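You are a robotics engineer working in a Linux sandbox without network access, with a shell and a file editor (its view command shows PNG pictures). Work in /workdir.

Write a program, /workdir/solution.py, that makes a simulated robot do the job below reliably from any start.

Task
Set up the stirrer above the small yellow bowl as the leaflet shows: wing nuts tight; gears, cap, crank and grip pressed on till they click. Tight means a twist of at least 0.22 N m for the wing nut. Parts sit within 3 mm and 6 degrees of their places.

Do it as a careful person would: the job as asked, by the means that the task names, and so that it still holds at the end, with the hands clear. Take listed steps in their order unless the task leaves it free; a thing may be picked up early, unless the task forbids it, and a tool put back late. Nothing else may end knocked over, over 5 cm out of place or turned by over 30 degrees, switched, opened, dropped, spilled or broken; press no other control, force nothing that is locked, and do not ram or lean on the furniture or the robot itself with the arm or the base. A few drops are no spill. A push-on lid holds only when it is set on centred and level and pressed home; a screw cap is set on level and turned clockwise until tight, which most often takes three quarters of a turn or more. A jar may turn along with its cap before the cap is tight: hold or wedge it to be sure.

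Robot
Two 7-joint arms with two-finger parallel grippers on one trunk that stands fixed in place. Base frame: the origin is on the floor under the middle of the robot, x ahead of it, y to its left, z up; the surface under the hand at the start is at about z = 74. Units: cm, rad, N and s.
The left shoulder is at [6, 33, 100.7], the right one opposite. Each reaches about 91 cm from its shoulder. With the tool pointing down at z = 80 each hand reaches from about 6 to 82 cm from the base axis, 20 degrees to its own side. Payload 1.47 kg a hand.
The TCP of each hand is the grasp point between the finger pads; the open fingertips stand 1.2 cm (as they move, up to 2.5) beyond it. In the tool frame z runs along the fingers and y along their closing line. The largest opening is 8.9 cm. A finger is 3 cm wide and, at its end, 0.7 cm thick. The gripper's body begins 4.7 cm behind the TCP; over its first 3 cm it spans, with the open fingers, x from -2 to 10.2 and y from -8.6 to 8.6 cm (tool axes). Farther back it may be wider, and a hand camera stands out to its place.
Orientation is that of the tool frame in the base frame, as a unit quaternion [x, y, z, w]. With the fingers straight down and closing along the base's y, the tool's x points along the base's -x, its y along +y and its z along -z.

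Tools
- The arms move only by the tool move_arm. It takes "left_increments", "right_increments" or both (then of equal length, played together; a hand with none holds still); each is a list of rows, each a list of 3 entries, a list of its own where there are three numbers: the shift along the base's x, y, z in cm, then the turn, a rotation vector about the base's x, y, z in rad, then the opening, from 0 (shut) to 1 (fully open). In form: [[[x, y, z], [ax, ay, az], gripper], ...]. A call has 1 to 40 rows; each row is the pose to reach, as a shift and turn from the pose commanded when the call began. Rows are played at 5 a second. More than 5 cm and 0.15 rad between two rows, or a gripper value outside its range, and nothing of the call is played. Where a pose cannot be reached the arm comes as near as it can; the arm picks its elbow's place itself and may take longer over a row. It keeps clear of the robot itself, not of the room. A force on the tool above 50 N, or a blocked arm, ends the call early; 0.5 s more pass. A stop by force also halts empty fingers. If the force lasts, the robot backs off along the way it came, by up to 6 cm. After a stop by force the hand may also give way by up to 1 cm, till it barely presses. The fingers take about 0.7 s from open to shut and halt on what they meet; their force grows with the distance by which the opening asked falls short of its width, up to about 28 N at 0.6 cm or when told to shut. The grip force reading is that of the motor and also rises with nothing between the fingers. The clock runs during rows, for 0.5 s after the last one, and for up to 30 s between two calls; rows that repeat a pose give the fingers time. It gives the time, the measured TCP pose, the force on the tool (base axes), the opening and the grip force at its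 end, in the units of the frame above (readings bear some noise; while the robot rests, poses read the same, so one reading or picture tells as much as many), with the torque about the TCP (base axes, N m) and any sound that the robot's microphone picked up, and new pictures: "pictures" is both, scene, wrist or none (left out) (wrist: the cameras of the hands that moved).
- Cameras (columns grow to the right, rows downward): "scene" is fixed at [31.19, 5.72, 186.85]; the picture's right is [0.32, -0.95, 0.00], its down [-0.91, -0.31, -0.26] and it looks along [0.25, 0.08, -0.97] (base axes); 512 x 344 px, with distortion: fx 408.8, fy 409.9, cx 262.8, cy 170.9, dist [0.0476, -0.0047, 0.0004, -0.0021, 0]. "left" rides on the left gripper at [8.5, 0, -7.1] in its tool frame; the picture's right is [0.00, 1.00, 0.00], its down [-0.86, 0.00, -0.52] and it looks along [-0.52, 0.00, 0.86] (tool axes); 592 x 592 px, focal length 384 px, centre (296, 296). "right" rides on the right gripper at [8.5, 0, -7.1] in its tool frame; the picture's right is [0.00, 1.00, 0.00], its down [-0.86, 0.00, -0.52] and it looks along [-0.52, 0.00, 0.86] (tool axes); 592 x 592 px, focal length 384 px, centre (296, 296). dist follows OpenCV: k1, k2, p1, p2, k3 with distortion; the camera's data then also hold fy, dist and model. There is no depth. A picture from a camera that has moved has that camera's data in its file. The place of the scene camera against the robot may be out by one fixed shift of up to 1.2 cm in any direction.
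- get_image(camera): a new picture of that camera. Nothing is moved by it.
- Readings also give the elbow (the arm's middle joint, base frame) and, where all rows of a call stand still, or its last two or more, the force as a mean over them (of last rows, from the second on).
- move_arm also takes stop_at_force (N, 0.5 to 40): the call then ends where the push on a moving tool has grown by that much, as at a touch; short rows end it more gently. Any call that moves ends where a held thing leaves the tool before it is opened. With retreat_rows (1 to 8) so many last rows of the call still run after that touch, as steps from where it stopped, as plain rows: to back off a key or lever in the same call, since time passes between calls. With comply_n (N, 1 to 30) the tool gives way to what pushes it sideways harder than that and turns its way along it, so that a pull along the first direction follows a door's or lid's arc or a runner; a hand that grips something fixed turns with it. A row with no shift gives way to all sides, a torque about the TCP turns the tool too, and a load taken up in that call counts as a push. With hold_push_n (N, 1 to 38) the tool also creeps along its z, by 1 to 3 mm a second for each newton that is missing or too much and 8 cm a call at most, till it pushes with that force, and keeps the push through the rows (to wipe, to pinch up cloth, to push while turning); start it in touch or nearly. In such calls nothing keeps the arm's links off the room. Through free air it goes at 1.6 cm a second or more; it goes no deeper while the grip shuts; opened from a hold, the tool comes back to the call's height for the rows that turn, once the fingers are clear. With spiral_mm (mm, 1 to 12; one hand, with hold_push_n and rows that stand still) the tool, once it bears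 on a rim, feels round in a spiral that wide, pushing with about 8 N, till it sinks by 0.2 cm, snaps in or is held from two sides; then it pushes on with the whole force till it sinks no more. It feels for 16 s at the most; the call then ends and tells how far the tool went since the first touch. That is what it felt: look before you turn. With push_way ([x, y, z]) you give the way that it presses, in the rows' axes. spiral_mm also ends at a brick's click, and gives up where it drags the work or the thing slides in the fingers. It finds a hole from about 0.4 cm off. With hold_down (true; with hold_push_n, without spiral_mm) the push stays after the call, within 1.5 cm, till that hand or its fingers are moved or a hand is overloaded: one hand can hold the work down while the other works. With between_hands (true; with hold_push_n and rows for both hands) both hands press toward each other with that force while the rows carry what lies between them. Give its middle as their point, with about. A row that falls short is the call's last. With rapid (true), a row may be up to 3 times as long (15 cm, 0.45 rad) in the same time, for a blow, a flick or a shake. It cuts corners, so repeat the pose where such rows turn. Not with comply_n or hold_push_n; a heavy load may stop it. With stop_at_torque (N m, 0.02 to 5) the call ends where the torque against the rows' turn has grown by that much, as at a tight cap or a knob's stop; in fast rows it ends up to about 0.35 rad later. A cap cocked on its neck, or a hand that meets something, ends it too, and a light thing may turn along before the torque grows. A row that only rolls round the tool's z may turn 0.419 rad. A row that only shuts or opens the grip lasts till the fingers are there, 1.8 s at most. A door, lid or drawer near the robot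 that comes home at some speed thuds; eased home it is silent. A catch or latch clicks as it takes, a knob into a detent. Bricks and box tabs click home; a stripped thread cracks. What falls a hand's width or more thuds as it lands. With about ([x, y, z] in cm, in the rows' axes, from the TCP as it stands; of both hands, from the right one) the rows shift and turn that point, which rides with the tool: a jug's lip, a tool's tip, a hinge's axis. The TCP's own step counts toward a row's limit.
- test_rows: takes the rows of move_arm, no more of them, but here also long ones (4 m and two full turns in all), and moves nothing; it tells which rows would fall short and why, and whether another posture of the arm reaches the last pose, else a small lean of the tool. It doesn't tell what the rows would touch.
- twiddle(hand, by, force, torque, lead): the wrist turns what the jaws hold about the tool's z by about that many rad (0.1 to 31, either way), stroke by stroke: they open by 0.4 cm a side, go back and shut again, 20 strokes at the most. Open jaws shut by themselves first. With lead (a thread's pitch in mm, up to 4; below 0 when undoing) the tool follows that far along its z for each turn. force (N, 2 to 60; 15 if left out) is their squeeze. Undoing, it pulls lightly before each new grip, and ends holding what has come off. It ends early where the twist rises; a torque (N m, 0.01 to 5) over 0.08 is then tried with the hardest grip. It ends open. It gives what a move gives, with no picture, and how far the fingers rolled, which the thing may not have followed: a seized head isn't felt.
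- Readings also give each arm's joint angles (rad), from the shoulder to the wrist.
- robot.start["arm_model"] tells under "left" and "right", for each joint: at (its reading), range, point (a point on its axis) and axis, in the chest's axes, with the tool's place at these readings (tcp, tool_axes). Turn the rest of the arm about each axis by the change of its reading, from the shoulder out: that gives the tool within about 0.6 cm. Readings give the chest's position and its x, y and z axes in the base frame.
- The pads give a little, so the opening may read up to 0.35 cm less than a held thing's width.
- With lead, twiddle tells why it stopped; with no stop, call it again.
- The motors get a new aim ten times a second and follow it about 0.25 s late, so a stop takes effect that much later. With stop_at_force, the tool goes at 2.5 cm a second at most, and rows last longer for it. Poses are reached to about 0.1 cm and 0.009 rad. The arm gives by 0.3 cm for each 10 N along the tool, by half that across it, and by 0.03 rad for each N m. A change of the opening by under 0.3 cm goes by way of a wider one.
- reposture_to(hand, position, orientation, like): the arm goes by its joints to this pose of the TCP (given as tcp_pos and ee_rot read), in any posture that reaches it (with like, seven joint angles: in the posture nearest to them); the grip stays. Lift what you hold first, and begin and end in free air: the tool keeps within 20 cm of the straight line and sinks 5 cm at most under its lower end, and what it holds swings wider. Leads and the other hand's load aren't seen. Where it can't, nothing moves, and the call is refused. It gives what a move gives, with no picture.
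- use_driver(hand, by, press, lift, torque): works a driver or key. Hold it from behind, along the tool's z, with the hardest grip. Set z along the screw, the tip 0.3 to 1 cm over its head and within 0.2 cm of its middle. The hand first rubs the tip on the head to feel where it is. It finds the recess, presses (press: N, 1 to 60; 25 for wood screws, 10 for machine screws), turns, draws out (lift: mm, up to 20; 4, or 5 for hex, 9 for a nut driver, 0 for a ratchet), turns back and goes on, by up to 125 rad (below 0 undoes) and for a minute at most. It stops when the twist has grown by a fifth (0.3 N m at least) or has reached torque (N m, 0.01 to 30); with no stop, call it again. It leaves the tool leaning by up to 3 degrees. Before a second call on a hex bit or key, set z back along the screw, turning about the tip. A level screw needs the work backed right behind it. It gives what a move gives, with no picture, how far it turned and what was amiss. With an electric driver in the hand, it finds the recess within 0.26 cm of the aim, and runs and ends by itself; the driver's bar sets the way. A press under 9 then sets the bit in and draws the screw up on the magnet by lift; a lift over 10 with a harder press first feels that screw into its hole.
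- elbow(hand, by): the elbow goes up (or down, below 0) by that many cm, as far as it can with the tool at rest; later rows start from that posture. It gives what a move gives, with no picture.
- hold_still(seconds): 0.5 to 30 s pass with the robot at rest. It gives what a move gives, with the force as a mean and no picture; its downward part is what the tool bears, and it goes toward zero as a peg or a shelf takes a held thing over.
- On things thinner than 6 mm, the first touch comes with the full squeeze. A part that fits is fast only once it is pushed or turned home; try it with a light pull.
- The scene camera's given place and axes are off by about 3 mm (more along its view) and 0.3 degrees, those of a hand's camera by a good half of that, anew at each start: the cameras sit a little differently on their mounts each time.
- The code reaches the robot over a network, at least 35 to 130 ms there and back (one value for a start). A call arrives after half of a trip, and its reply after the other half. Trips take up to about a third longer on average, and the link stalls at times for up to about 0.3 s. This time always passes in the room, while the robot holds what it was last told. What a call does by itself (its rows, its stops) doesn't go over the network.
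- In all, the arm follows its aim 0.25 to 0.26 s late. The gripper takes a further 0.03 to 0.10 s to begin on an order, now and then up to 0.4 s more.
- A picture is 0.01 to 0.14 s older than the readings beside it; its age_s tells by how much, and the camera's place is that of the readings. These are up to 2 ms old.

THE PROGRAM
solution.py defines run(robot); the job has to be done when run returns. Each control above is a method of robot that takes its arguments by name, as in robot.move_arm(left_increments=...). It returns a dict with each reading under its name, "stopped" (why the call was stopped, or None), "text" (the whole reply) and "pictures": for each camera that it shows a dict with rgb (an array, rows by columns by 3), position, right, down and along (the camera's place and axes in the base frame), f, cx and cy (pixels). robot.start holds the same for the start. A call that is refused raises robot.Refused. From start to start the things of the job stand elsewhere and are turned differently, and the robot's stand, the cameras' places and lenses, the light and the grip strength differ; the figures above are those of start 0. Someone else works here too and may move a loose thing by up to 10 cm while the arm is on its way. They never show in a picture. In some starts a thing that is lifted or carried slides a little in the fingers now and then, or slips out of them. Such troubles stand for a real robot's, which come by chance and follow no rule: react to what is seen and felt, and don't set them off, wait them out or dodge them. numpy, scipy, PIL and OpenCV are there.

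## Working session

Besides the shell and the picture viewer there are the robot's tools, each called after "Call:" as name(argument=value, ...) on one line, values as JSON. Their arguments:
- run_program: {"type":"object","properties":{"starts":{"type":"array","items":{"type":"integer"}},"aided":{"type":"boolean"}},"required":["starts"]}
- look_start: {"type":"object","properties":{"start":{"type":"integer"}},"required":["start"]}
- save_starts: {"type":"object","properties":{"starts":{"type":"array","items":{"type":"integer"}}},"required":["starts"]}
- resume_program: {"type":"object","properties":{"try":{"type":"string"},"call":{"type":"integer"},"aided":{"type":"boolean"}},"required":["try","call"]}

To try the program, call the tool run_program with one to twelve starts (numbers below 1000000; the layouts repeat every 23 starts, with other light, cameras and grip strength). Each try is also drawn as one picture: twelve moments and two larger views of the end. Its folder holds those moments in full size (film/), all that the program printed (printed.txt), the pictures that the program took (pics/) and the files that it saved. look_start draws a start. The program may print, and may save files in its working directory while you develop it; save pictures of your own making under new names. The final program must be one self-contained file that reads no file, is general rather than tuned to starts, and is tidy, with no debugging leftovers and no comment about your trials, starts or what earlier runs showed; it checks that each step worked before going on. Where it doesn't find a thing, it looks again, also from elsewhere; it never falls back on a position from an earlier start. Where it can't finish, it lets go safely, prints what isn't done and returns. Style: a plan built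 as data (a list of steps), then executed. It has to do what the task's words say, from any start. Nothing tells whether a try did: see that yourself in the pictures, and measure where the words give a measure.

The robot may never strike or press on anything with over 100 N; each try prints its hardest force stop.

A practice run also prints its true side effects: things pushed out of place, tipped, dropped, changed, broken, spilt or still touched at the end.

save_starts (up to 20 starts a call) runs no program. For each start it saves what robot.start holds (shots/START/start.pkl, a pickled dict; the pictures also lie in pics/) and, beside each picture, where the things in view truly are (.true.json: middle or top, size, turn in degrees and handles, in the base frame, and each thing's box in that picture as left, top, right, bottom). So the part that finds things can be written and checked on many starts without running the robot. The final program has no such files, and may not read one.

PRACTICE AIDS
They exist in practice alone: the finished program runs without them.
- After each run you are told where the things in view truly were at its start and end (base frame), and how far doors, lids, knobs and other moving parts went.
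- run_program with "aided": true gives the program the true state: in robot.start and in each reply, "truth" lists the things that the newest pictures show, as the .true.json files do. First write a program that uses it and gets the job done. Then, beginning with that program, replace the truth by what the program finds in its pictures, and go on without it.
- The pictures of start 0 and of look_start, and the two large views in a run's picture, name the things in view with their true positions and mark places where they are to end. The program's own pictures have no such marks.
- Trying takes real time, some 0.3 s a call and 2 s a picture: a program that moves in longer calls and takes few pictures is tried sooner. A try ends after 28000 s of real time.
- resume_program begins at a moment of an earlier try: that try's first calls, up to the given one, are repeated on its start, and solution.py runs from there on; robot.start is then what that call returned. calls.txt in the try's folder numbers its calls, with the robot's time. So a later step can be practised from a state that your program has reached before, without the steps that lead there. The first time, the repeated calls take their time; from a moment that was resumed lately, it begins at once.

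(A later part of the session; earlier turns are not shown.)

```bash
cd /workdir; cat src/50_room.py src/60_grasps.py
```

```text
# ---------------------------------------------------------------- the room

def hand_solids(width):
    return finger_solids(round(width, 1)) + HAND_BODY


class Obstacles:
    """The table and the surfaces of some things."""

    def __init__(self, things):
        self.cloud = np.vstack([np.zeros((0, 3))] + [thing.cloud for thing in things])

    def gap(self, pose, solids, limit=3.0):
        """How far some solids at a pose stay off, up to a limit."""
        points = np.vstack([solid.points for solid in solids])
        local = apply(inverse(pose), self.cloud)
        local = local[((local > points.min(0) - limit) & (local < points.max(0) + limit)).all(1)]
        least = min(limit, apply(pose, points)[:, 2].min() - TABLE)
        for solid in solids:
            near = local[((local - solid.centre) ** 2).sum(1) < (solid.radius + least) ** 2]
            least = solid.distance(near).min(initial=least)
        return least

    def link_gap(self, joint_points):
        """How far the forearm and the wrist stay off."""
        least = joint_points[3:, 2].min() - TABLE
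        for a, b in ((joint_points[3], joint_points[4]), (joint_points[4], joint_points[6])):
            near = self.cloud[self.cloud[:, 2] > min(a[2], b[2]) - 12] - a
            along = np.clip(near @ (b - a) / ((b - a) @ (b - a)), 0, 1)
            least = np.linalg.norm(near - np.outer(along, b - a), axis=1).min(initial=least)
        return least - 6.5


TABLE_GRID = corners(np.arange(14, 116, 0.5), np.arange(-90, 120, 0.5), (TABLE,)).reshape(204, 420, 3)


def raised(pose, height):
    return shift(z=height) @ pose


class Room:
    """The two arms, what is known of the things on the table, and the ways between them."""

    def __init__(self, robot):
        self.robot = robot
        self.left, self.right = self.arms = [Arm(robot, name) for name in ("left", "right")]
        self.things, self.base, self.leaflet = [], None, None
        self.wood_votes, self.borders = np.zeros(TABLE_GRID.shape[:2]), None
        self.feet = [Thing(POST, shift(*arm.chain.points[0][:2], TABLE)) for arm in self.arms]
        self.active, self.phantoms = self.right, []

    def obstacles(self, *without):
        held = [arm.held for arm in self.arms]
        return Obstacles(thing for thing in self.things + self.feet if thing not in without and thing not in held)

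    def gaps(self, arm, postures, obstacles):
        """How far the arm, its hand and its load stay off in each posture."""
        poses, points, _ = arm.chain.forward(postures)
        for pose, joint_points in zip(poses, points):
            gap = min(obstacles.gap(pose, hand_solids(arm.width)), obstacles.link_gap(joint_points),
                      arm.chain.elbow_room(joint_points))
            if arm.held:
                shape = arm.held.shape
                gap = min(gap, obstacles.gap(pose @ inverse(arm.grasp), shape.solids + shape.wires))
            yield gap

    def overhead(self, arm, pose, joints, level):
        """A pose at a level above another, drawn toward the shoulder if need be, with its joints."""
        height = max(level - pose[2, 3], 0)
        if height < 1:
            return pose, joints
        inward = unit((arm.chain.points[0] - pose[:3, 3]) * (1, 1, 0))
        poses = [frame(height * (Z + share * inward)) @ pose for share in (0, 0.4, 0.8, 1.2)]
        postures, within = arm.chain.solve(poses, near=joints)
        return (poses[within.argmax()], postures[within.argmax()]) if within.any() else (pose, joints)

    def travel(self, arm, goal, joints):
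        """Takes the hand to a pose, over whatever stands in the way."""
        self.use(arm)
        obstacles = self.obstacles()
        wanted, ways = min(2.5, *self.gaps(arm, np.array([arm.joints, joints]), obstacles)), []
        for level in min(arm.pose[2, 3], goal[2, 3]) + np.arange(0, 40, 4):
            start, first = self.overhead(arm, arm.pose, arm.joints, level)
            end, last = self.overhead(arm, goal, joints, level)
            count = int(np.abs(last - first)[:6].sum() * 20 + abs(last - first)[6] * 4) + 2
            legs = np.linspace(arm.joints, first, 6), np.linspace(first, last, count), np.linspace(last, joints, 6)
            up, across, down = (min(self.gaps(arm, leg, obstacles)) for leg in legs)
            ways.append((min(min(up, down) - wanted + 0.5, across - 2.8), start, end, legs))
            if ways[-1][0] >= 0:
                break
        spare, start, end, legs = max(ways, key=lambda way: way[0])
        if spare < -2:
            raise Trouble("there is no clear way")
        if arm.held:
            arm.sweep(np.vstack(legs))
            if not arm.is_at(goal):
                arm.swing(goal, joints)
        else:
            if start is not arm.pose:
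                arm.glide(start, rest=0)
                arm.check_way()
            arm.swing(end, legs[1][-1])
            if end is not goal:
                arm.glide(goal)
                arm.check_way()
        if not arm.is_at(goal):
            raise Trouble(f"the {arm.name} arm falls short")

    def use(self, arm):
        """Makes room for an arm by parking the other."""
        previous, self.active = self.active, arm
        if previous is not arm:
            self.active = previous
            self.park(previous)
            self.active = arm

    def park(self, arm):
        pose = frame(PARKED * (1, arm.chain.side, 1)) @ pointing(np.pi + 0.8 * arm.chain.side)
        self.travel(arm, pose, arm.chain.solve(pose)[0][0])

    def look(self, arm, target, distance, yaw=None, pitch=-0.4, floor=TABLE):
        """A picture of a point from about that far, if the arm can take one."""
        options = list(itertools.product(np.arange(12) * np.pi / 6, (-0.5, -0.3, -0.1, 0.1), (0, 4, 8)))
        poses = [frame(target) @ pointing(y, p) @ frame(-MOUNT[:3, 3] - MOUNT[:3, 2] * (distance + more))
                 for y, p, more in options]
        postures, within = arm.chain.solve(poses)
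        costs = [(0.3 * abs(joints[6] - arm.joints[6]) if yaw is None else abs(wrap(y - yaw)))
                 + 3 * abs(p - pitch) + 0.05 * more for (y, p, more), joints in zip(options, postures)]
        obstacles = self.obstacles()
        for k in np.argsort(costs):
            if within[k] and poses[k][2, 3] >= floor and min(self.gaps(arm, postures[[k]], obstacles)) > 2.9:
                self.travel(arm, poses[k], postures[k])
                return arm.picture()
        return None

    def nearest_arm(self, point):
        return min(self.arms, key=lambda arm: np.linalg.norm(arm.chain.points[0] - point))

    def chart_table(self, views):
        """Adds what some views show of the table's wood, and outlines the table anew."""
        for view in views:
            votes = np.pad((2.0 * view.colours["wood"] - view.unblocked)[2:-2, 2:-2], 2)
            self.wood_votes += view.sample(votes, view.project(TABLE_GRID))
        wood = cv2.morphologyEx((self.wood_votes > 0).astype(np.uint8), cv2.MORPH_OPEN, np.ones((5, 5), np.uint8))
        _, labels = cv2.connectedComponents(wood, connectivity=4)
        near = np.bincount(labels[np.linalg.norm(TABLE_GRID - self.base.pose[:3, 3], axis=-1) < 28])
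        table = np.isin(labels, np.flatnonzero(near > 0.2 * near[1:].max())) & (labels > 0)
        self.borders = ConvexHull(TABLE_GRID[table][:, :2]).equations

    def spots(self):
        """Where a loose part may lie: on the table, but not behind the leaflet's face, or on a flat thing."""
        spots = TABLE_GRID.reshape(-1, 3)
        ahead, aside, _ = apply(inverse(self.leaflet.pose), spots).T
        spots = [spots[(inset(spots, self.borders) > 0.3) & ((ahead < 0) | (np.abs(aside) > 21))]]
        for thing in self.things:
            if thing.shape.floor:
                length, width, height = thing.shape.floor
                spots.append(apply(thing.pose, corners(np.arange(-length, length, 0.5), np.arange(-width, width, 0.5), (height,))))
        spots = np.vstack(spots)
        for phantom in self.phantoms:
            spots = spots[np.linalg.norm((spots - phantom)[:, :2], axis=1) > 2.5]
        return spots

    def find_base(self):
        """Looks for the stirrer's base from high up, at one part of the table after another; returns the view of it."""
        for x, y in (55, 20), (55, -15), (55, 50), (70, 20):
            view = self.look(self.left if y > 0 else self.right, (x, y, TABLE), 48, 0.5, -0.3, TABLE + 30)
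            self.base = view and find_large(BASE, [view], (x, y), (25, 25))
            self.trace(f"base {edge_match([self.base], [view]):.2f}")
            if view and edge_match([self.base], [view]) > 0.25:
                return view
        raise Trouble("the base is not in sight")

    def survey(self):
        """Looks over the table, and finds the things on it and the cameras' errors."""
        for arm in self.arms:
            arm.glide(raised(arm.pose, TABLE + 36 - arm.pose[2, 3]), rest=0)
        self.things = []
        views, self.things = [self.find_base()], [self.base]
        middle = self.base.pose[:3, 3]
        for x, y, yaw, pitch in SURVEY:
            arm = self.left if y > 0 else self.right
            views.append(self.look(arm, middle + (x, y, 0), 40, yaw, pitch, TABLE + 30))
        views = [view for view in views if view]
        fit([], views, (), (16, 12, 8, 5, 3, 2), arms=self.arms)
        fit([self.base], views, (), (8, 5, 4, 3, 2, 2))
        if self.base.pose[1, 0] < 0:
            self.base.pose = self.base.pose @ turn(Z * np.pi)
        for shape, offset, span, yaws in LARGE:
            self.things.append(find_large(shape, views, middle[:2] + offset, span, self.things, yaws))
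        self.leaflet = self.things[1]
        self.chart_table(views)
        wanted = [shape for shape in LOOSE for _ in range(shape.count)]
        self.things += find_small(wanted, views, self.things, self.spots())
        fit(self.things, views, self.things, (4, 3, 2, 2), arms=self.arms)
        self.trace("survey", views)
        return True

    def two_looks(self, spot):
        """Pictures of a spot from two sides."""
        for arm in self.active, self.nearest_arm(spot):
            first = np.linalg.norm(arm.chain.points[0] - spot) < 80 and self.look(arm, spot, 32, floor=TABLE + 20)
            if first:
                second = self.look(arm, spot, 32, yaw_of(arm.pose @ DOWN) + 1.6, floor=TABLE + 20)
                return [first, second] if second else [first]
        return []

    def find_near(self, shape, spot):
        """Looks for a thing round a spot; returns it, or None."""
        views = self.two_looks(np.r_[spot[:2], TABLE])
        self.trace("search", views)
        if not views:
            return None
        self.chart_table(views)
        if shape.colour:
            return next(iter(find_small([shape], views, self.things, self.spots())), None)
        thing = find_large(shape, views, spot[:2], (16, 16), self.things)
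        thing.merit = match(thing, views, self.things)
        return thing if thing.merit > 0.3 else None

    def search(self, shape, spots):
        """Looks for a missing thing round one spot after another, till it is sure of it."""
        best = None
        for spot in spots:
            thing = self.find_near(shape, spot)
            if thing and (not best or thing.merit > best.merit):
                best = thing
            if best and best.merit > SURE:
                break
        self.things += [best] if best else []
        return best

    def search_table(self, shape):
        side = -1 if shape in (BOWL, WHITE, RED) else 1
        self.search(shape, [self.base.pose[:3, 3] + (x, side * y, 0) for x, y in SEARCH])


SEARCH = ((-10, -25), (15, -25), (15, -50), (-10, -50), (-16, 0), (14, 4), (15, 30), (-10, 30), (5, 52))
SURVEY = ((-12, 2, QUARTER, -0.3), (12, 10, np.pi, -0.5), (14, 38, np.pi, -0.5), (-10, 36, -QUARTER, -0.3),
          (-14, -44, -QUARTER, -0.3), (12, -44, np.pi, -0.5), (12, -18, np.pi, -0.5), (-14, -18, QUARTER, -0.3))
LARGE = ((LEAFLET, (18, 0), (14, 14), np.arange(-0.2, 0.21, 0.02)), (BOWL, (-8, 30), (25, 30), None),
         (BRIDGE, (0, 0), (35, 25), None), (RACK, (5, 30), (16, 16), None), (STRIP, (0, -32), (16, 16), None))


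# ---------------------------------------------------------------- choosing grasps

TILTS = [0.0] + [side * tilt for tilt in (0.2, 0.4, 0.6, 0.8, 1.0, 1.25, 1.5, 1.8, 2.05, 2.3, 2.7) for side in (1, -1)] + [np.pi]
FINE_TILTS = np.arange(-2.7, 2.71, 0.06)
HOVER = 9.0


def spins(period):
    return [turn(Z * angle) for angle in np.arange(0, 2 * np.pi - 0.01, period or np.pi / 12)]


def steepness(pose):
    """The angle between the fingers and the plumb line."""
    return math.acos(np.clip(-pose[2, 2], -1, 1))


def levelled(thing):
    """The pose of a thing; if it is round and lies, rolled so that its y is level."""
    axis = thing.pose[:3, 2]
    if thing.shape.period or abs(axis[2]) > 0.99:
        return thing.pose
    across = unit(np.cross(Z, axis))
    return frame(thing.pose[:3, 3], np.array([np.cross(across, axis), across, axis]).T)


def grasp_on(hold, tilt):
    """The tool's pose, in a thing's frame, at which the pads' lowest corner meets the hold's low end."""
    rise = 1.5 * (abs(math.cos(tilt)) + abs(math.sin(tilt)))
    return hold.pose @ shift(z=rise) @ pointing(0, tilt) @ shift(z=1.5 - tip_reach(hold.width))


def off_table(pose, width):
    """A tool pose, lifted in the plane of the pads as far as the fingertips need."""
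    fingers = finger_solids(round(width, 1)) + finger_solids(round(min(width + 1.4, FULL_WIDTH), 1))
    lowest = min(apply(pose, solid.points)[:, 2].min() for solid in fingers)
    upward = Z - pose[2, 1] * pose[:3, 1]
    return frame(upward / upward[2] * max(TABLE + 0.2 - lowest, 0)) @ pose


def bite(hold, grasp):
    """How long a piece of the hold lies between the pads."""
    line = apply(inverse(grasp) @ hold.pose, np.outer(np.linspace(0, hold.length, 40), Z))
    depth = tip_reach(hold.width) - line[:, 2]
    return hold.length * np.mean((np.abs(line[:, 0]) < 1.5) & (depth > -0.01) & (depth < 4))


@dataclass
class Reach:
    """One way for a hand to come to a thing or to a place."""

    cost: float
    pose: np.ndarray
    hover: np.ndarray
    joints: np.ndarray
    opening: float
    spin: np.ndarray        # the move that shows no change in the thing and that this way takes for granted


def awkwardness(arm, pose):
    """The cost of a tool pose: for leaning, for reaching across, and for being like one that failed."""
    across = max(-pose[1, 3] * arm.chain.side - 15, 0)
    failures = sum(alike(pose, failed, 4) for failed in arm.shunned)
    return steepness(pose) ** 2 + 3 * pose[2, 1] ** 2 + 0.002 * across ** 2 + 0.7 * failures


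def best_reach(arm, options, width, around, everything):
    """The best Reach among options of (spin, poses from the innermost to the hover), or None."""
    body = np.vstack([solid.points for solid in HAND_BODY])
    options = [(spin, poses) for spin, poses in options if np.linalg.norm(poses[0][:3, 3] - arm.chain.points[0]) < 92
               and apply(poses[0], body)[:, 2].min() > TABLE]
    if not options:
        return None
    inner, within = arm.chain.solve([poses[0] for _, poses in options])
    options, inner = list(itertools.compress(options, within)), inner[within]
    if not options:
        return None
    outer, within = arm.chain.solve([poses[-1] for _, poses in options], near=inner)
    within &= np.maximum(np.abs(inner[:, 6]), np.abs(outer[:, 6])) < 2.75
    costs = ([awkwardness(arm, poses[0]) for _, poses in options] + 0.04 * np.abs(outer - arm.joints).max(1)
             + 0.03 * np.abs(outer[:, 6]) + 0.1 * inner[:, 4] ** 2
             + np.maximum(1 - np.minimum(inner[:, 3], outer[:, 3]), 0))
    best = None
    for k in sorted(np.flatnonzero(within), key=lambda k: costs[k]):
        if best and best.cost <= costs[k]:
            break
        spin, poses = options[k]
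        if min(map(everything.link_gap, arm.chain.forward(np.array([inner[k], outer[k]]))[1])) < 1:
            continue
        for spare in (2.0, 1.4, 0.8):
            opening = min(width + spare, FULL_WIDTH)
            if everything.gap(poses[0], hand_solids(opening), 0.1) < 0.08:
                continue
            gap = min(around.gap(raised(pose, 0.8), hand_solids(opening), 1.0) for pose in poses)
            cost = costs[k] + 1.5 * (1 - gap) ** 2 + 0.15 * (2 - spare) ** 2
            if gap > 0.15 and (not best or cost < best.cost):
                best = Reach(cost, poses[0], poses[-1], outer[k], opening, spin)
            if gap > 0.9:
                break
    return best


@dataclass
class Place:
    """Where a thing is to go, and how it gets there from above."""

    pose: np.ndarray
    period: float           # the turns about its z that are as good; 0 for any
    depth: float = 0.0      # how far it sinks after its first possible touch
    drop: float = 0.0       # how far above its seat it may be let go
    tilt: float = 3.0       # the greatest angle of the fingers to its z
    steady: bool = True     # whether it stays as it is let go


@dataclass
class Pick:
    """One way for an arm to take a thing."""

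    arm: Arm
    hold: Hold
    grasp: np.ndarray       # the tool's pose in the thing's frame
    reach: Reach

    @property
    def cost(self):
        return self.reach.cost + self.hold.cost


def pick_at(arm, thing, hold, tilt, around):
    """The best Pick by one arm at one hold and tilt, or None."""
    pose, moves, options = levelled(thing), spins(thing.shape.period), []
    if thing.shape.flip is not None:
        moves += [thing.shape.flip @ spin for spin in moves]
    for spin in moves:
        tool = pose @ spin @ grasp_on(hold, tilt)
        if steepness(tool) < 1.15 and abs(tool[2, 1]) < 0.56 + 0.25 * abs(hold.pose[2, 1]):
            tool = off_table(tool, hold.width)
            if bite(hold, inverse(pose @ spin) @ tool) > min(0.6 * hold.length, 1.2):
                options.append((spin, [tool @ shift(z=-back) for back in (0, 2, 5, HOVER)]))
    everything = Obstacles([thing])
    if options and everything.gap(options[0][1][0], finger_solids(round(hold.width + 0.5, 1)), 0.1) < -0.1:
        return None
    everything.cloud = np.vstack([everything.cloud, around.cloud])
    reach = best_reach(arm, options, hold.width, around, everything)
    return reach and Pick(arm, hold, inverse(pose @ reach.spin) @ reach.pose, reach)


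def picks(arms, thing, around, most_tilt=np.pi, most_cost=np.inf, tilts=TILTS):
    """The ways to take a thing, the straightest first."""
    for tilt, hold, arm in itertools.product(tilts, thing.shape.holds, arms):
        pick = abs(tilt) <= most_tilt and hold.cost < most_cost and pick_at(arm, thing, hold, tilt, around)
        if pick:
            yield pick


def reach_place(arm, place, width, grasp, around):
    heights = np.linspace(place.drop, place.depth + 4.5, 4)
    tools = [(spin, place.pose @ spin @ grasp) for spin in spins(place.period)]
    options = [(spin, [raised(tool, height) for height in heights]) for spin, tool in tools if steepness(tool) < 1.65]
    return best_reach(arm, options, width, around, around)


def best_pick(candidates, place, around, good=0.0):
    """The Pick that brings a thing to a place at the least cost, or at a good one, with that cost."""
    least, best = np.inf, None
    for pick in candidates:
        lean = steepness(place.pose @ pick.grasp) ** 2 if place.pose[2, 2] > 0.99 else 0.0
        if least < lean + 0.3 or least < good:
            break
        put = pick.cost + lean < least and reach_place(pick.arm, place, pick.hold.width, pick.grasp, around)
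        if put and pick.cost + put.cost < least:
            least, best = pick.cost + put.cost, pick
    return least, best
```

```bash
cd /workdir; cat src/40_arm.py; cat dev/x_trace.py dev/x_1.py
```

```text
# ---------------------------------------------------------------- the arms

DOWN = frame(rotation=np.diag([-1.0, 1.0, -1.0]))
STILL = [np.zeros(6)]
PARKED = np.array([30, 60, TABLE + 34])     # the left hand's place of rest; the right one's is opposite


def pointing(yaw, pitch=0.0):
    """The tool down, pitched away from its camera, and turned; at yaw 0 the camera is on the -x side."""
    return turn(Z * yaw) @ turn(-Y * pitch) @ DOWN


class Trouble(Exception):
    """A step did not go as planned; it may be tried again."""


class Chain:
    """An arm's kinematics, for many postures at once."""

    def __init__(self, start, name):
        model = start["arm_model"][name]
        axes, origin = np.array(start["chest axes"]).T, np.array(start["chest position"])
        self.zero, self.limits = np.array(model["at"]), np.array(model["range"])
        self.points = np.array(model["point"]) @ axes.T + origin
        self.axes = np.array([unit(axes @ axis) for axis in model["axis"]])
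        self.points[6] += self.axes[6] * (self.axes[6] @ (self.points[5] - self.points[6]))
        self.tool = frame(axes @ model["tcp"] + origin, axes @ np.array(model["tool_axes"]).T)
        self.roll_sense = np.sign(self.axes[6] @ self.tool[:3, 2])
        self.cross = [np.cross(np.eye(3), axis) for axis in self.axes]
        self.side = np.sign(self.points[0, 1])

    def elbow_room(self, joint_points):
        """How much nearer the elbow and the wrist might come to the other arm as it rests, seen from above."""
        shoulder, hand = self.points[0, :2] * (1, -1), PARKED[:2] * (1, -self.side)
        points = joint_points[..., 3:, :2] - shoulder
        along = np.clip(points @ (hand - shoulder) / np.sum((hand - shoulder) ** 2), 0, 1)
        return np.linalg.norm(points - along[..., None] * (hand - shoulder), axis=-1).min(-1) - 21

    def forward(self, joints):
        """Tool poses, and the place and axis of each joint."""
        rotation, offset = np.tile(np.eye(3), (len(joints), 1, 1)), np.zeros((len(joints), 3))
        points, axes = [], []
        for point, axis, cross, angle in zip(self.points, self.axes, self.cross, (joints - self.zero).T):
            points.append(rotation @ point + offset)
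            axes.append(rotation @ axis)
            angle = angle[:, None, None]
            rotation = rotation @ (np.eye(3) + np.sin(angle) * cross + (1 - np.cos(angle)) * (cross @ cross))
            offset = points[-1] - rotation @ point
        poses = np.tile(np.eye(4), (len(joints), 1, 1))
        poses[:, :3, :3], poses[:, :3, 3] = rotation, offset
        return poses @ self.tool, np.stack(points, 1), np.stack(axes, 1)

    def solve(self, poses, near=None):
        """Joint angles for tool poses (elbow up, or near given angles), and which poses are in reach."""
        poses = np.reshape(poses, (-1, 4, 4))
        rest = np.tile([0, 0.1, 0, 1.9, 0, 1.3, 0], (len(poses), 1))
        wrist = poses[:, :3, 3] - 24.7 * poses[:, :3, 2] - self.points[0]
        rest[:, 0] = np.arctan2(wrist[:, 1], wrist[:, 0]) * self.axes[0, 2]
        if near is None:
            joints = rest.copy()
            left = np.swapaxes(self.forward(joints)[0][:, :3, :3], 1, 2) @ poses[:, :3, :3]
            joints[:, 6] = self.roll_sense * np.arctan2(left[:, 1, 0] - left[:, 0, 1], left[:, 0, 0] + left[:, 1, 1])
        else:
            joints = np.array(np.broadcast_to(near, rest.shape))
        for count in range(32 if near is None else 16):
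            now, points, axes = self.forward(joints)
            spin = Rotation.from_matrix(poses[:, :3, :3] @ np.swapaxes(now[:, :3, :3], 1, 2)).as_rotvec()
            miss = np.c_[(poses - now)[:, :3, 3] / 30, spin]
            columns = np.concatenate([np.cross(axes, now[:, None, :3, 3] - points) / 30, axes], 2)
            jacobian = np.swapaxes(columns, 1, 2)
            step = (rest - joints) * (0.1, 0, 0.4, 0, 0.15, 0, 0) * (near is None and count < 22)
            wanted = miss[..., None] - jacobian @ step[..., None]
            step += (columns @ np.linalg.solve(jacobian @ columns + 1e-3 * np.eye(6), wanted))[..., 0]
            joints += step / np.maximum(1, np.abs(step).max(1, keepdims=True) / 0.35)
            joints[:, :6] = np.clip(joints[:, :6], self.limits[:6, 0] + 0.1, self.limits[:6, 1] - 0.1)
            joints[:, [3, 5]] = np.maximum(joints[:, [3, 5]], (0.6, 0.25))
        if near is None:
            joints[:, 6] = wrap(joints[:, 6])
        within = (np.linalg.norm(miss, axis=1) < 2e-3) & (np.abs(joints[:, 6]) < self.limits[6, 1] - 0.12)
        return joints, within & (self.elbow_room(points) > 3)


class Arm:
    """One arm with its hand and camera: its readings and its plain moves."""

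    def __init__(self, robot, name):
        self.robot, self.name = robot, name
        self.chain = Chain(robot.start, name)
        self.camera_error, self.camera_offset, self.tint = np.eye(4), np.zeros(3), (0.2, -0.33)
        self.held, self.grasp = None, None
        self.shunned, self.snapped = [], False
        self.note(robot.start)
        self.opening = self.width
        self.camera_offset = View(robot.start["pictures"][name], self).tool[:3, 3] - self.pose[:3, 3]

    def note(self, reply):
        reading = {key[len(self.name) + 1:]: value for key, value in reply.items() if key.startswith(self.name)}
        self.pose = frame(reading["tcp_pos"], Rotation.from_quat(reading["ee_rot"]).as_matrix())
        self.commanded = self.pose
        self.joints, self.width = np.array(reading["joint angles"]), reading["gripper_width"]
        self.force = np.array(reading.get("mean force", reading["ft_force"]))
        self.torque = np.array(reading["wrist_torque"])
        self.stopped = reply["stopped"]
        self.snapped |= any(sound in reply["text"].partition("heard:")[2] for sound in ("snap", "click"))
        if self.held:
            self.held.pose = self.pose @ inverse(self.grasp)

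    def play(self, steps, opening=None, **options):
        """Plays rows, each a shift and a turn from the commanded pose, with one opening in cm or one for each."""
        openings = np.broadcast_to(self.opening if opening is None else opening, len(steps))
        self.opening, last = openings[-1], moved(self.commanded, steps[-1])
        rows = [[step[:3].tolist(), step[3:].tolist(), float(min(width / FULL_WIDTH, 1))]
                for step, width in zip(steps, openings)]
        self.note(self.robot.move_arm(**{self.name + "_increments": rows}, **options))
        miss = (last - self.pose)[:3, 3]
        if not self.stopped:    # the motors move in steps, so most of a small miss does not last
            self.commanded = frame(0.65 * miss * (np.abs(miss) < 0.2)) @ self.pose

    def follow(self, poses, opening=None, **options):
        self.play([difference(pose, self.commanded) for pose in poses], opening, **options)

    def glide(self, goal, pace=3.0, opening=None, rest=1, **options):
        """Goes straight to a pose, by at most pace cm a row, easing in and out."""
        step = difference(goal, self.commanded)
        count = int(min(36, max(np.linalg.norm(step[:3]) / pace, np.linalg.norm(step[3:]) / 0.1))) + 1
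        shares = np.arange(1, count + 1) / count
        shares -= 0.4 * np.sin(2 * np.pi * shares) / (2 * np.pi)
        self.play(np.outer(np.r_[shares, np.ones(rest)], step), opening, **options)

    def aim(self, goal, **options):
        """Goes to a pose and takes up what is left of the way."""
        self.glide(goal, **options)
        for _ in range(2):
            if not self.stopped and np.linalg.norm(difference(goal, self.pose) * (1, 1, 0.5, 12, 12, 12)) > 0.12:
                self.glide(goal)

    def set_width(self, width):
        self.play(STILL, width)

    def sweep(self, postures):
        """Takes the tool, at an even and moderate speed, along the path that it has in some postures."""
        poses = self.chain.forward(postures)[0]
        steps = np.array([difference(new, old) for old, new in zip(poses, poses[1:])]).reshape(-1, 2, 3)
        ends = np.r_[0, np.cumsum((np.linalg.norm(steps, axis=2) / (4.2, 0.125)).max(1) + 1e-6)]
        calls = int(ends[-1] / 36) + 1
        rows = np.arange(int(ends[-1] / calls) + 3)
        shares = np.cumsum(np.minimum(np.minimum(rows + 1, len(rows) - rows), 3))
        for call in range(calls):
            along = (call + shares / shares[-1]) * ends[-1] / calls
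            poses = self.chain.forward(np.array([np.interp(along, ends, angles) for angles in postures.T]).T)[0]
            self.follow(poses)
            self.check_way()
            if not self.is_at(poses[-1]):
                return

    def swing(self, goal, joints):
        """Goes to a pose by the joints, or else along the tool's path on that way."""
        orientation = Rotation.from_matrix(goal[:3, :3]).as_quat()
        try:
            self.note(self.robot.reposture_to(hand=self.name, position=goal[:3, 3].tolist(),
                                              orientation=orientation.tolist(), like=joints.tolist()))
        except self.robot.Refused:
            self.sweep(np.linspace(self.joints, joints, 30))
        self.check_way()

    def is_at(self, goal):
        return alike(goal, self.pose, 1.2)

    @property
    def slipped(self):
        return bool(self.held) and (self.width < 0.25 or "left the tool" in (self.stopped or ""))

    def check_way(self):
        """Raises Trouble if the last move was stopped or the load is gone."""
        if self.slipped:
            raise Trouble(f"the {self.held.shape.name} slipped out")
        if self.stopped:
            raise Trouble(f"the {self.name} arm was stopped: {self.stopped}")

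    def picture(self):
        return View(self.robot.get_image(camera=self.name)["pictures"][self.name], self)


import pickle,time,re,traceback,os
LOG=open('log.txt','w',buffering=1); SHOTS=[]; STATE={'clock':0,'step':'','calls':0}
ALL={s.name:s for s in (BASE,RACK,STRIP,LEAFLET,BOWL,BRIDGE,POST)+LOOSE}
def f(v,n=2): return '['+' '.join(f'{x:.{n}f}' for x in np.ravel(v))+']'
def dd(a,b):
    d=difference(a,b); return f(d[:3])+f(np.degrees(d[3:]),1)
def log(*a): print(f"{STATE['clock']:5.0f}",*a,file=LOG)
class Counted:
    def __init__(s,r): s._r=r; s.start=r.start; s.Refused=r.Refused
    def __getattr__(s,n):
        def call(**k):
            STATE['calls']+=1; return getattr(s._r,n)(**k)
        return call
_note=Arm.note
def note(self,reply):
    _note(self,reply); STATE['clock']=reply['clock']
    STATE.setdefault('keys',set(reply)); new=set(reply)-STATE['keys']
    STATE["keys"]|=new
    extra=[l for l in reply['text'].split('\n') if not re.match(r'(clock|left_|right_|chest|stops so far|stopped in|\w+ joints allow)',l) and l.strip()]
    st=re.sub(r'; the commanded.*|\(\w+ hand\)|stopped in ','',reply['stopped'] or '').replace('the force on the tool changed by as much as was asked','force')
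    if reply['stopped'] and 'raw' not in STATE: STATE['raw']=1; log('RAW',reply['stopped'])
    if extra or st: log('      ~',st,'|',' / '.join(extra)[:200])
Arm.note=note
TRUE={}
def tell(reply):
    now={}
    for t in reply.get('truth') or []:
        if t['name'] in ('stirrer base','small folding bowl','stirrer bridge') or t['centre'][2]>76.5 and 'pillar' not in t['name']:
            key=(t['name'],tuple(t['centre']),t['yaw'],t['tilt'])
            if key not in TRUE: TRUE[key]=1; log('      T',t['name'],t['centre'],t['yaw'],t['tilt'])
_pic=Arm.picture
def pic(self):
    r=self.robot.get_image(camera=self.name); tell(r); return View(r['pictures'][self.name],self)
Arm.picture=pic
_vi=View.__init__
def vi(self,picture,arm):
    _vi(self,picture,arm); self.raw=picture
View.__init__=vi
def trace(self,tag,thing=None,view=None,before=None,pick=None,direct=None):
    route=pick
    if thing is None: return log(tag)
    if tag in('survey','search'):
        k=STATE[tag]=STATE.get(tag,0)+1
        pickle.dump([dict(v.raw,hand=v.arm.name,tag='s',width=v.width,offset=v.arm.camera_offset) for v in thing],open('views.pkl' if tag=='survey' and k==1 else f'{tag}{k}.pkl','wb'))
        pickle.dump({a.name:a.camera_offset for a in self.arms},open('offsets.pkl','wb'))
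        return log(tag,len(self.things),[dd(a.camera_error,np.eye(4)) for a in self.arms] if tag=='survey' else '')
    arm=self.active; s=f'{tag} {thing.shape.name}'
    if route: s+=f' {route.arm.name} direct={direct} hold {thing.shape.holds.index(route.hold)} cost {route.cost:.2f} steep {steepness(route.reach.pose):.2f} open {route.reach.opening:.1f} at {f(thing.pose[:3,3],1)}'
    if before is not None: s+=' d'+dd(thing.pose,before)
    if view:
        v=view; O=[t for t in self.things if np.linalg.norm(t.pose-thing.pose)>0 and not(t.shape in(thing.shape,) or t.shape.tips is thing.shape)]
        s+=f' edge {edge_match([thing],[v],O):.2f}'+(f' col {colour_match(thing,v):.2f}' if thing.shape.colour else '')
        if not hasattr(v,'number'):
            v.number=STATE['n']=STATE.get('n',0)+1; cv2.imwrite(f'v{v.number:03d}.png',v.rgb.astype(np.uint8)[...,::-1])
        s+=f' #{v.number}'
        name=thing.shape.name if thing.shape.name!='tips' else 'tips '+[n for n,x in ALL.items() if x.tips is thing.shape][0]
        SHOTS.append(dict(tag=tag,step=STATE['step'],n=v.number,shape=name,pose=thing.pose,before=before,cam={k:x for k,x in v.raw.items() if k!='rgb'},hand=v.arm.name,err=v.arm.camera_error,width=v.width,tool=arm.pose,tint=v.arm.tint,things=[(t.shape.name,t.pose) for t in self.things]))
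        pickle.dump(SHOTS,open('shots.pkl','wb'))
    elif not route: s+=f' w {arm.width:.2f} F{f(arm.force,1)} T{f(arm.torque)} j7 {arm.joints[6]:.2f}'
    log('  ',s)
Room.trace=trace
class Saver(pickle.Pickler):
    def persistent_id(s,o):
        if isinstance(o,Counted): return ('robot',)
        if isinstance(o,list) and o and isinstance(o[0],Step): return ('plan',)
        if isinstance(o,Shape): return ('shape',o.name)
        if isinstance(o,type) and o.__name__ in('Worker','Arm','Chain','Thing'): return ('class',o.__name__)
def checkpoint(w,k):
    with open(f'cp{k:02d}.pkl','wb') as o: Saver(o).dump((w,STATE['calls']))
    log(f'== cp{k:02d} call',STATE['calls'],STATE['step'])
def restore(path,robot):
    class Loader(pickle.Unpickler):
        def persistent_load(s,p): return robot if p[0]=='robot' else make_plan() if p[0]=='plan' else ALL[p[1]] if p[0]=='shape' else globals()[p[1]]
    w,STATE['calls']=Loader(open(path,'rb')).load()
    for a in w.arms:
        a.chain.roll_sense=np.sign(a.chain.axes[6]@a.chain.tool[:3,2]); a.opening=a.width; a.__dict__.setdefault('shunned',[])
    w.__dict__.setdefault('plan',make_plan()); w.__dict__.setdefault('cleared',[]); w.feet=[Thing(POST, shift(*arm.chain.points[0][:2], TABLE)) for arm in w.arms]
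    return w
Arm.trace=lambda self,d: log('        aim',f(d[:3]),f(np.degrees(d[3:]),1))

_print=print
def print(*a,**k):
    if 'not done' in str(a[0]) or 'set up' in str(a[0]) or len(a)>1: _print(*a,**k)
def layout(robot):
    P={i:pickle.load(open(f'/workdir/dev/pos.pkl','rb'))[i] for i in range(23)}
    return min(P,key=lambda i:np.linalg.norm(np.subtract(P[i],robot.start['left_tcp_pos']+robot.start['right_tcp_pos'])))
_run,_perform=run,Worker.perform
def perform(w,step):
    k=w.plan.index(step); STATE['step']=step.name; checkpoint(w,k)
    return k<LAST and _perform(w,step)
Worker.perform=perform
def run(robot):
    robot=Counted(robot)
    try:
        if not RESUME: return _run(robot)
        w=restore(f'/workdir/runs/{RESUME[0]}/cp{RESUME[1]:02d}.pkl',robot); pickle.dump({a.name:a.camera_offset for a in w.arms},open('offsets.pkl','wb'))
        w.plan[:]=make_plan()
        while (step:=w.next_step()):
            if not w.perform(step): print('not done',step.name); break
        w.withdraw()
    except Exception as e:
        log('!!',traceback.format_exc()[-900:]); _print('CRASH',repr(e))
```

```bash
cd /workdir; cat dev/t_plan.py; cat dev/ed.py
```

```text
exec(open('/workdir/dev/base.py').read())
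import time
OUT=[]
def g(self,goal,*a,opening=None,**k):
    q,ok=self.chain.solve(goal,near=self.joints); self.joints=q[0]; self.pose=goal; self.stopped=None
    if opening: self.width=opening
    if not ok[0]: OUT.append('!glide')
def sw(self,goal,joints): self.pose,self.joints,self.stopped=goal,joints,None
def swp(self,P): self.pose,self.joints,self.stopped=self.chain.forward(P[-1:])[0][0],P[-1],None
Arm.glide=g; Arm.swing=sw; Arm.sweep=swp
def take(w,pick,part):
    a=pick.arm; part.pose=levelled(part)@pick.reach.spin; a.shunned.append(pick.reach.pose)
    w.travel(a,pick.reach.hover,pick.reach.joints); a.width=pick.hold.width; a.shunned.pop()
    a.held,a.grasp=part,pick.grasp; a.glide(pick.reach.pose); part.pose=a.pose@inverse(a.grasp); w.lift(a)
    OUT.append(f'[{part.shape.name[:3]}{part.shape.holds.index(pick.hold)}{a.name[0]} {steepness(pick.reach.pose):.1f}c{pick.cost:.1f}')
def put(w,a,place,tag='*'):
    part=a.held; reach=reach_place(a,place,a.width,a.grasp,w.obstacles())
    if not reach: raise Trouble('out of reach')
    w.travel(a,reach.hover,reach.joints); a.held=None; a.glide(raised(reach.pose@shift(z=-4.5),max(place.depth-2,3)),opening=8.88)
    part.pose=place.pose; OUT.append(f'/{steepness(reach.pose):.1f}c{reach.cost:.1f}{tag}'+(str(place.pose[:2,3].round().astype(int)) if tag else '')+']'); return part
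def mount(w,a,step):
    part=put(w,a,w.place_for(step),''); part.carrier=w.mounted[step.carrier]; w.mounted[step.name]=part
Worker.take=take; Worker.put_down=put; Worker.mount=mount
Room.search_table=Worker.forget=lambda w,s:None
def setup(i):
    robot=types.SimpleNamespace(start=pickle.load(open(f'/workdir/shots/{i}/start.pkl','rb')))
    w=Worker(robot,make_plan()); w.things=[Thing(SH[n],p) for n,p in pickle.load(open(f'/workdir/pics/det{i}.pkl','rb'))]
    w.base,w.leaflet=w.things[:2]
    if w.base.pose[1,0]<0: w.base.pose=w.base.pose@turn(Z*np.pi)
    w.chart_table([v for v in survey(i)[0] if v.tag=='s']); w.mounted['base']=w.base; w.active=w.right
    for a in w.arms: a.glide(raised(a.pose,5))
    return w
if __name__=='__main__':
  for i in map(int,sys.argv[1:]):
    w=setup(i); s=f'{i}:'; T0=time.time()
    for step in w.plan:
        t0=time.time(); OUT.clear()
        for _ in range(6):
            try:
                if step is w.plan[0] and not w.clear_site(): continue
                w.advance(step)
            except Trouble as e: OUT.append(f'!!{e}'); w.left.held=w.right.held=None; break
            if step.name in w.mounted: break
        if step.name not in w.mounted:
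            part=(w.loose(step.shape) or [Thing(step.shape,np.eye(4))])[0]; part.pose=w.place_for(step).pose; OUT.append('!!FAIL')
            part.carrier=w.mounted[step.carrier]; w.mounted[step.name]=part
        o=''.join(OUT); dt=time.time()-t0
        if '!' in o or '*' in o or dt>8 or max(map(float,re.findall(r'c(\d+\.\d)',o)))>1: s+=f' {o}{dt:.0f}s'
    print(s,f'total {time.time()-T0:.0f}s',flush=True)
def sub(path,old,new,count=1):
    path='/workdir/'+(path if '/' in path else f'src/{path}.py'); s=open(path).read(); assert old in s,(path,old); open(path,'w').write(s.replace(old,new,count))
def between(path,a,b,new):
    path='/workdir/'+(path if '/' in path else f'src/{path}.py'); s=open(path).read(); i=s.index(a); j=s.index(b,i) if b else len(s); open(path,'w').write(s[:i]+new+s[j:])
```

```bash
cd /workdir; sed -n 1,270p src/30_sight.py
```

```text
# ---------------------------------------------------------------- sight

def edge_field(rgb):
    """The directions of a picture's edges, as vectors at twice their angle; a clear edge has length 1."""
    logs = np.log(rgb + 20)
    gx, gy = (cv2.Sobel(logs, -1, *order) / 8 for order in ((1, 0), (0, 1)))
    tensor = np.dstack([(gx * gx - gy * gy).sum(-1), 2 * (gx * gy).sum(-1)])
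    return tensor / (np.linalg.norm(tensor, axis=-1, keepdims=True) + 0.008)


class View:
    """One picture of a hand's camera."""

    def __init__(self, picture, arm):
        self.arm, self.width = arm, round(arm.width, 1)
        self.rgb = np.asarray(picture["rgb"], np.float32)
        self.focal, self.middle = picture["f"], np.array([picture["cx"], picture["cy"]]) - 0.5
        axes = Rotation.from_matrix(np.array([picture[k] for k in ("right", "down", "along")]).T)
        self.given = frame(picture["position"] - arm.camera_offset, axes.as_matrix())
        self.tool = self.given @ inverse(MOUNT)

    @property
    def pose(self):
        return self.given @ self.arm.camera_error

    def project(self, points):
        local = apply(inverse(self.pose), points)
        return local[..., :2] / np.maximum(local[..., 2:], 0.5) * self.focal + self.middle

    def on_level(self, pixels, height):
        """Where the rays through some pixels meet a level plane."""
        flat = (np.asarray(pixels, float) - self.middle) / self.focal
        rays = np.concatenate([flat, np.ones_like(flat[..., :1])], -1) @ self.pose[:3, :3].T
        return self.pose[:3, 3] + rays * (height - self.pose[2, 3]) / np.minimum(rays[..., 2:], -1e-3)

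    def sample(self, image, pixels):
        pixels = np.asarray(pixels, np.float32)
        return cv2.remap(image, pixels[..., 0], pixels[..., 1], cv2.INTER_LINEAR, borderMode=cv2.BORDER_REPLICATE)

    def hulls(self, pose, solids):
        return [cv2.convexHull((16 * self.project(apply(pose, solid.points))).astype(np.int32)) for solid in solids]

    def cover(self, pose, solids, grow=0):
        """The pixels that some solids cover."""
        mask = np.zeros(self.rgb.shape[:2], np.uint8)
        for hull in self.hulls(pose, solids):
            cv2.fillConvexPoly(mask, hull, 1, shift=4)
        return cv2.dilate(mask, np.ones((2 * grow + 1,) * 2, np.uint8))

    def unblocked(self):
        """The pixels that the hand leaves free."""
        mask = 1 - self.cover(self.tool, finger_solids(self.width), 5)
        mask[-22:] = 0
        return mask

    def colours(self):
        """Masks of the colours, judged against the table's wood."""
        logs = np.log(cv2.GaussianBlur(self.rgb, (0, 0), 0.7) + 4)
        red, blue, light = logs[..., 0] - logs[..., 1], logs[..., 2] - logs[..., 1], logs[..., 1]
        wood = (red > 0.12) & (red < 0.4) & (blue < -0.2) & (blue > -0.55) & (light > 3.8)
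        if wood.mean() > 0.15:
            self.arm.tint = np.median(red[wood]), np.median(blue[wood])
        red, blue = red - self.arm.tint[0], blue - self.arm.tint[1]
        light = light - (np.median(light[wood]) if wood.mean() > 0.03 else np.log(self.rgb.mean()))
        masks = {"black": (red < 0.02) & (red > -0.3) & ((light < -0.3) & (blue > 0.15) | (light < -0.75)),
                 "grey": (red < -0.07) & (red > -0.3) & (blue > 0.11) & (light > -0.6),
                 "white": (red < -0.05) & (red > -0.3) & (blue > 0.07) & (light > -0.25),
                 "blue": (red < -0.3) & (blue > 0.45),
                 "orange": (red > 0.2) & (blue < -0.07) & (light > -1.2) & (blue < 0.3 - 0.6 * red),
                 "red": (red > 0.36) & (blue > -0.15),
                 "wood": (np.abs(red) < 0.1) & (np.abs(blue) < 0.11) & (light > -0.6)}
        return {name: mask.astype(np.uint8) & self.unblocked for name, mask in masks.items()}

    def glitter(self):
        """How strong the fine contrast is, as on thin bright metal, from 0 to 1."""
        light = np.log(self.rgb.mean(-1) + 20)
        detail = np.abs(cv2.GaussianBlur(light, (0, 0), 0.8) - cv2.medianBlur(cv2.medianBlur(light, 5), 5))
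        return np.clip(cv2.GaussianBlur(detail, (0, 0), 2) / 0.08, 0, 1) * self.unblocked

    def edges(self):
        return cv2.GaussianBlur(edge_field(self.rgb) * self.unblocked[..., None], (0, 0), 1.5)

    def shows(self, points, others=(), margin=0.12):
        """Which points lie in the picture and behind neither the fingers nor other things."""
        pixels = self.project(points)
        seen = ((pixels > 6) & (pixels < np.array(self.rgb.shape[1::-1]) - 7)).all(-1)
        blockers = [(self.tool, finger_solids(self.width))]
        if len(others) and seen.any():
            eye, middle = self.pose[:3, 3], points.mean(0)
            aside = np.linalg.norm(np.cross([other.heart - eye for other in others], unit(middle - eye)), axis=1)
            aside -= np.linalg.norm(points - middle, axis=1).max() + margin
            blockers += [(other.pose, other.shape.solids + other.shape.wires)
                         for other, distance in zip(others, aside) if distance < other.shape.radius]
        for pose, solids in blockers:
            back = inverse(pose)
            eye, local = apply(back, self.pose[:3, 3]), apply(back, points)
            for solid in solids:
                seen &= ~solid.hides(eye, local, margin)
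        return seen


def outline(thing, view, others=()):
    """Points along the visible edges of a thing, and the outward directions there in the picture."""
    eye = apply(inverse(thing.pose), view.pose[:3, 3])
    loops = [(solid.points, solid) for solid in thing.shape.solids]
    loops += [(rim, None) for rim in thing.shape.rims if unit(eye - rim[0])[2] * (1 if rim[0, 2] else -1) > 0.25]
    points, normals = [], []
    for loop, own in loops:
        pixels = view.project(apply(thing.pose, loop))
        order = cv2.convexHull(pixels.astype(np.float32), returnPoints=False).ravel()
        order = np.r_[order, order[0]]
        sides = np.diff(pixels[order], axis=0)
        ends = np.r_[0, np.cumsum(np.linalg.norm(sides, axis=1) + 1e-9)]
        along = np.arange(0.5, ends[-1], max(2.5, ends[-1] / 150))
        side = np.searchsorted(ends, along) - 1
        share = ((along - ends[side]) / np.diff(ends)[side])[:, None]
        local = loop[order[side]] * (1 - share) + loop[order[side + 1]] * share
        free = np.ones(len(local), bool)
        if thing.shape.mouth is not None and not own:
            radius, _, height = thing.shape.mouth[0]
            crossing = local + (eye - local) * (height - local[:, 2:]) / (eye[2] - local[:, 2:])
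            free = np.linalg.norm(crossing[:, :2], axis=1) < radius
        else:
            for solid in thing.shape.solids + thing.shape.wires:
                if solid is not own:
                    free &= ~solid.hides(eye, local, 0.02 if own else -0.03)
        points.append(local[free])
        normals.append((sides[side, ::-1] * (1, -1) / np.diff(ends)[side, None])[free])
    points, normals = apply(thing.pose, np.vstack(points)), np.vstack(normals)
    seen = view.shows(points, [other for other in others if other is not thing])
    return points[seen], normals[seen]


def edge_offsets(view, pixels, normals, reach):
    """How far along each normal the clearest edge lies, and how clear it is (0 to 1)."""
    steps = np.arange(-reach - 1, reach + 1.01, 0.5)
    line = pixels[:, None] + normals[:, None] * steps[:, None]
    across = normals[:, None, ::-1] * (0.8, -0.8)
    profile = sum(view.sample(view.rgb, line + k * across) for k in (-1, 0, 1)) / 3
    level = (profile[:, 2:] + profile[:, :-2]).mean(-1) / 2
    strength = np.linalg.norm(profile[:, 2:] - profile[:, :-2], axis=-1) / np.sqrt(level.mean(1, keepdims=True) + 20)
    peaks = (strength[:, 1:-1] >= strength[:, 2:]) & (strength[:, 1:-1] >= strength[:, :-2])
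    liking = peaks * strength[:, 1:-1] / (1 + (steps[2:-2] / reach) ** 2)
    rows, best = np.arange(len(pixels)), liking.argmax(1) + 1
    low, top, high = (strength[rows, best + k] for k in (-1, 0, 1))
    offsets = steps[best + 1] + 0.25 * np.clip((high - low) / (2 * top - low - high + 1e-6), -1, 1)
    return offsets, np.clip(top - 0.4, 0, 1.5) / 1.5 * peaks[rows, best - 1]


def finger_outline(view):
    """Points along the straight edges of the wide open fingers, and their normals in the picture."""
    points, normals = [], []
    for edge, side in itertools.product(FINGER_EDGES, (1, -1)):
        ends = apply(view.tool, edge * (1, side, 1))
        line = np.linspace(*ends, 3 + int(2 * np.linalg.norm(edge[1] - edge[0])))
        points.append(line)
        normals += [unit(np.diff(view.project(ends), axis=0)[0])[::-1] * (1, -1)] * len(line)
    return np.vstack(points), np.array(normals)


def edge_equations(points, normals, view, reach):
    """How far edges are missed, the weights of that, and its slopes by a point's place and the camera's pose."""
    if len(points) < 6:
        return np.zeros(0), np.zeros(0), np.zeros((0, 3)), np.zeros((0, 6))
    offsets, clarity = edge_offsets(view, view.project(points), normals, reach)
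    local = apply(inverse(view.pose), points)
    slope = np.c_[normals, -(normals * local[:, :2]).sum(1) / local[:, 2]] * view.focal / local[:, 2:]
    weights = clarity / (1 + (offsets / (0.4 * reach)) ** 2) ** 2
    return offsets, weights, slope @ view.pose[:3, :3].T, -np.c_[slope, np.cross(local, slope)]


def stiffness(spreads, axes=np.eye(3), lever=np.zeros(3)):
    """The weight of a prior on a pose, from its spreads (cm and rad) along and about axes through a point."""
    local = np.kron(np.eye(2), axes.T) @ np.block([[np.eye(3), np.cross(lever, np.eye(3))], [np.zeros((3, 3)), np.eye(3)]])
    return local.T @ np.diag(1 / np.square(spreads)) @ local


FLAT = stiffness((3, 3, 0.01, 0.002, 0.002, 0.5))
PROPPED = stiffness((3, 3, 0.5, 0.15, 0.15, 0.5))
SURE = 0.42             # a match that leaves no doubt
CAMERA = stiffness((0.15, 0.15, 0.15, 0.003, 0.003, 0.003))


def fit(things, views, others=(), reaches=(5, 4, 3, 2, 2), priors=None, arms=()):
    """Moves things, and the cameras of the given arms on their mounts, till the edges in the views agree."""
    priors = [FLAT] * len(things) if priors is None else priors
    origins = [thing.pose for thing in things]
    size = 6 * (len(things) + len(arms))
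    for reach in reaches:
        matrix, vector = np.zeros((size, size)), np.zeros(size)
        drifts = [difference(thing.pose, origin) for thing, origin in zip(things, origins)]
        drifts += [difference(arm.camera_error, np.eye(4)) for arm in arms]
        for k, (prior, drift) in enumerate(zip(priors + [CAMERA] * len(arms), drifts)):
            matrix[6 * k:6 * k + 6, 6 * k:6 * k + 6], vector[6 * k:6 * k + 6] = prior, -prior @ drift
        for view in views:
            mount = 6 * (len(things) + arms.index(view.arm)) + np.arange(6) if view.arm in arms else None
            terms = []
            for k, thing in enumerate(things):
                points, normals = outline(thing, view, others)
                offsets, weights, by_place, by_camera = edge_equations(points, normals, view, reach)
                slopes = np.c_[by_place, np.cross(points[:len(offsets)] - thing.pose[:3, 3], by_place)]
                terms.append((6 * k + np.arange(6), slopes, offsets, weights) if mount is None else
                             (np.r_[6 * k + np.arange(6), mount], np.c_[slopes, by_camera], offsets, weights))
            if mount is not None and view.width > FULL_WIDTH - 0.1:
                offsets, weights, _, by_camera = edge_equations(*finger_outline(view), view, reach)
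                terms.append((mount, by_camera, offsets, 0.5 * weights))
            for columns, slopes, offsets, weights in terms:
                matrix[np.ix_(columns, columns)] += slopes.T @ (slopes * weights[:, None])
                vector[columns] += slopes.T @ (weights * offsets)
        steps = np.linalg.solve(matrix, vector).reshape(-1, 6)
        for thing, step in zip(things, steps):
            thing.pose = moved(thing.pose, step)
        for arm, step in zip(arms, steps[len(things):]):
            arm.camera_error = moved(arm.camera_error, step)


def edge_match(things, views, others=()):
    """The share of the outlines of some things that the views bear out."""
    weights = np.concatenate([[]] + [edge_equations(*outline(thing, view, others), view, 3)[1]
                                     for thing in things for view in views])
    return weights.sum() / (len(weights) + 10)


def moves_about(point, ways, *amounts):
    """All moves made up of some amounts along some ways; a way is a shift and a turn about the point."""
    steps = np.array(list(itertools.product(*amounts))) @ np.array(ways)
    moves = np.tile(np.eye(4), (len(steps), 1, 1))
    moves[:, :3, :3] = Rotation.from_rotvec(steps[:, 3:]).as_matrix()
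    moves[:, :3, 3] = steps[:, :3] + point - moves[:, :3, :3] @ point
    return moves


def edge_scores(thing, view, others, moves):
    """How much of a thing's outline lies along a view's edges after each of some small moves, and its pixels then."""
    points, normals = outline(thing, view, others)
    pixels = view.project(points @ np.swapaxes(moves[:, :3, :3], 1, 2) + moves[:, None, :3, 3])
    if not len(points):
        return np.zeros(len(moves)), pixels
    doubled = np.c_[normals[:, 0] ** 2 - normals[:, 1] ** 2, 2 * normals.prod(1)]
    return (view.sample(view.edges, pixels) * doubled).sum((1, 2)), pixels


def silhouette(thing, view):
    """A window of the picture round a thing's coloured pieces, and the pixels in it that they cover."""
    hulls = view.hulls(thing.pose, thing.shape.solids[:thing.shape.painted])
    pixels, size = np.vstack(hulls)[:, 0] // 16, np.array(view.unblocked.shape[::-1])
    low = np.clip(pixels.min(0) - 8, 0, size - 1)
    high = np.clip(pixels.max(0) + 9, low + 1, size)
    window = np.s_[low[1]:high[1], low[0]:high[0]]
    inside = np.zeros((high - low)[::-1], np.uint8)
    for hull in hulls:
        cv2.fillConvexPoly(inside, (hull - 16 * low).astype(np.int32), 1, shift=4)
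    return window, inside & view.unblocked[window]


def colour_match(thing, view):
    """How well a thing's silhouette and its colour's patch cover each other."""
    window, inside = silhouette(thing, view)
    patch = view.colours[thing.shape.colour][window] & cv2.dilate(inside, np.ones((11, 11), np.uint8))
    return np.count_nonzero(inside & patch) / (np.count_nonzero(inside | patch) + 5)


def likeness(thing, view):
    """A coarse match: the colour, and for a beater the glitter of its wires."""
    merit = colour_match(thing, view)
    if thing.shape.colour and thing.shape.wires:
```

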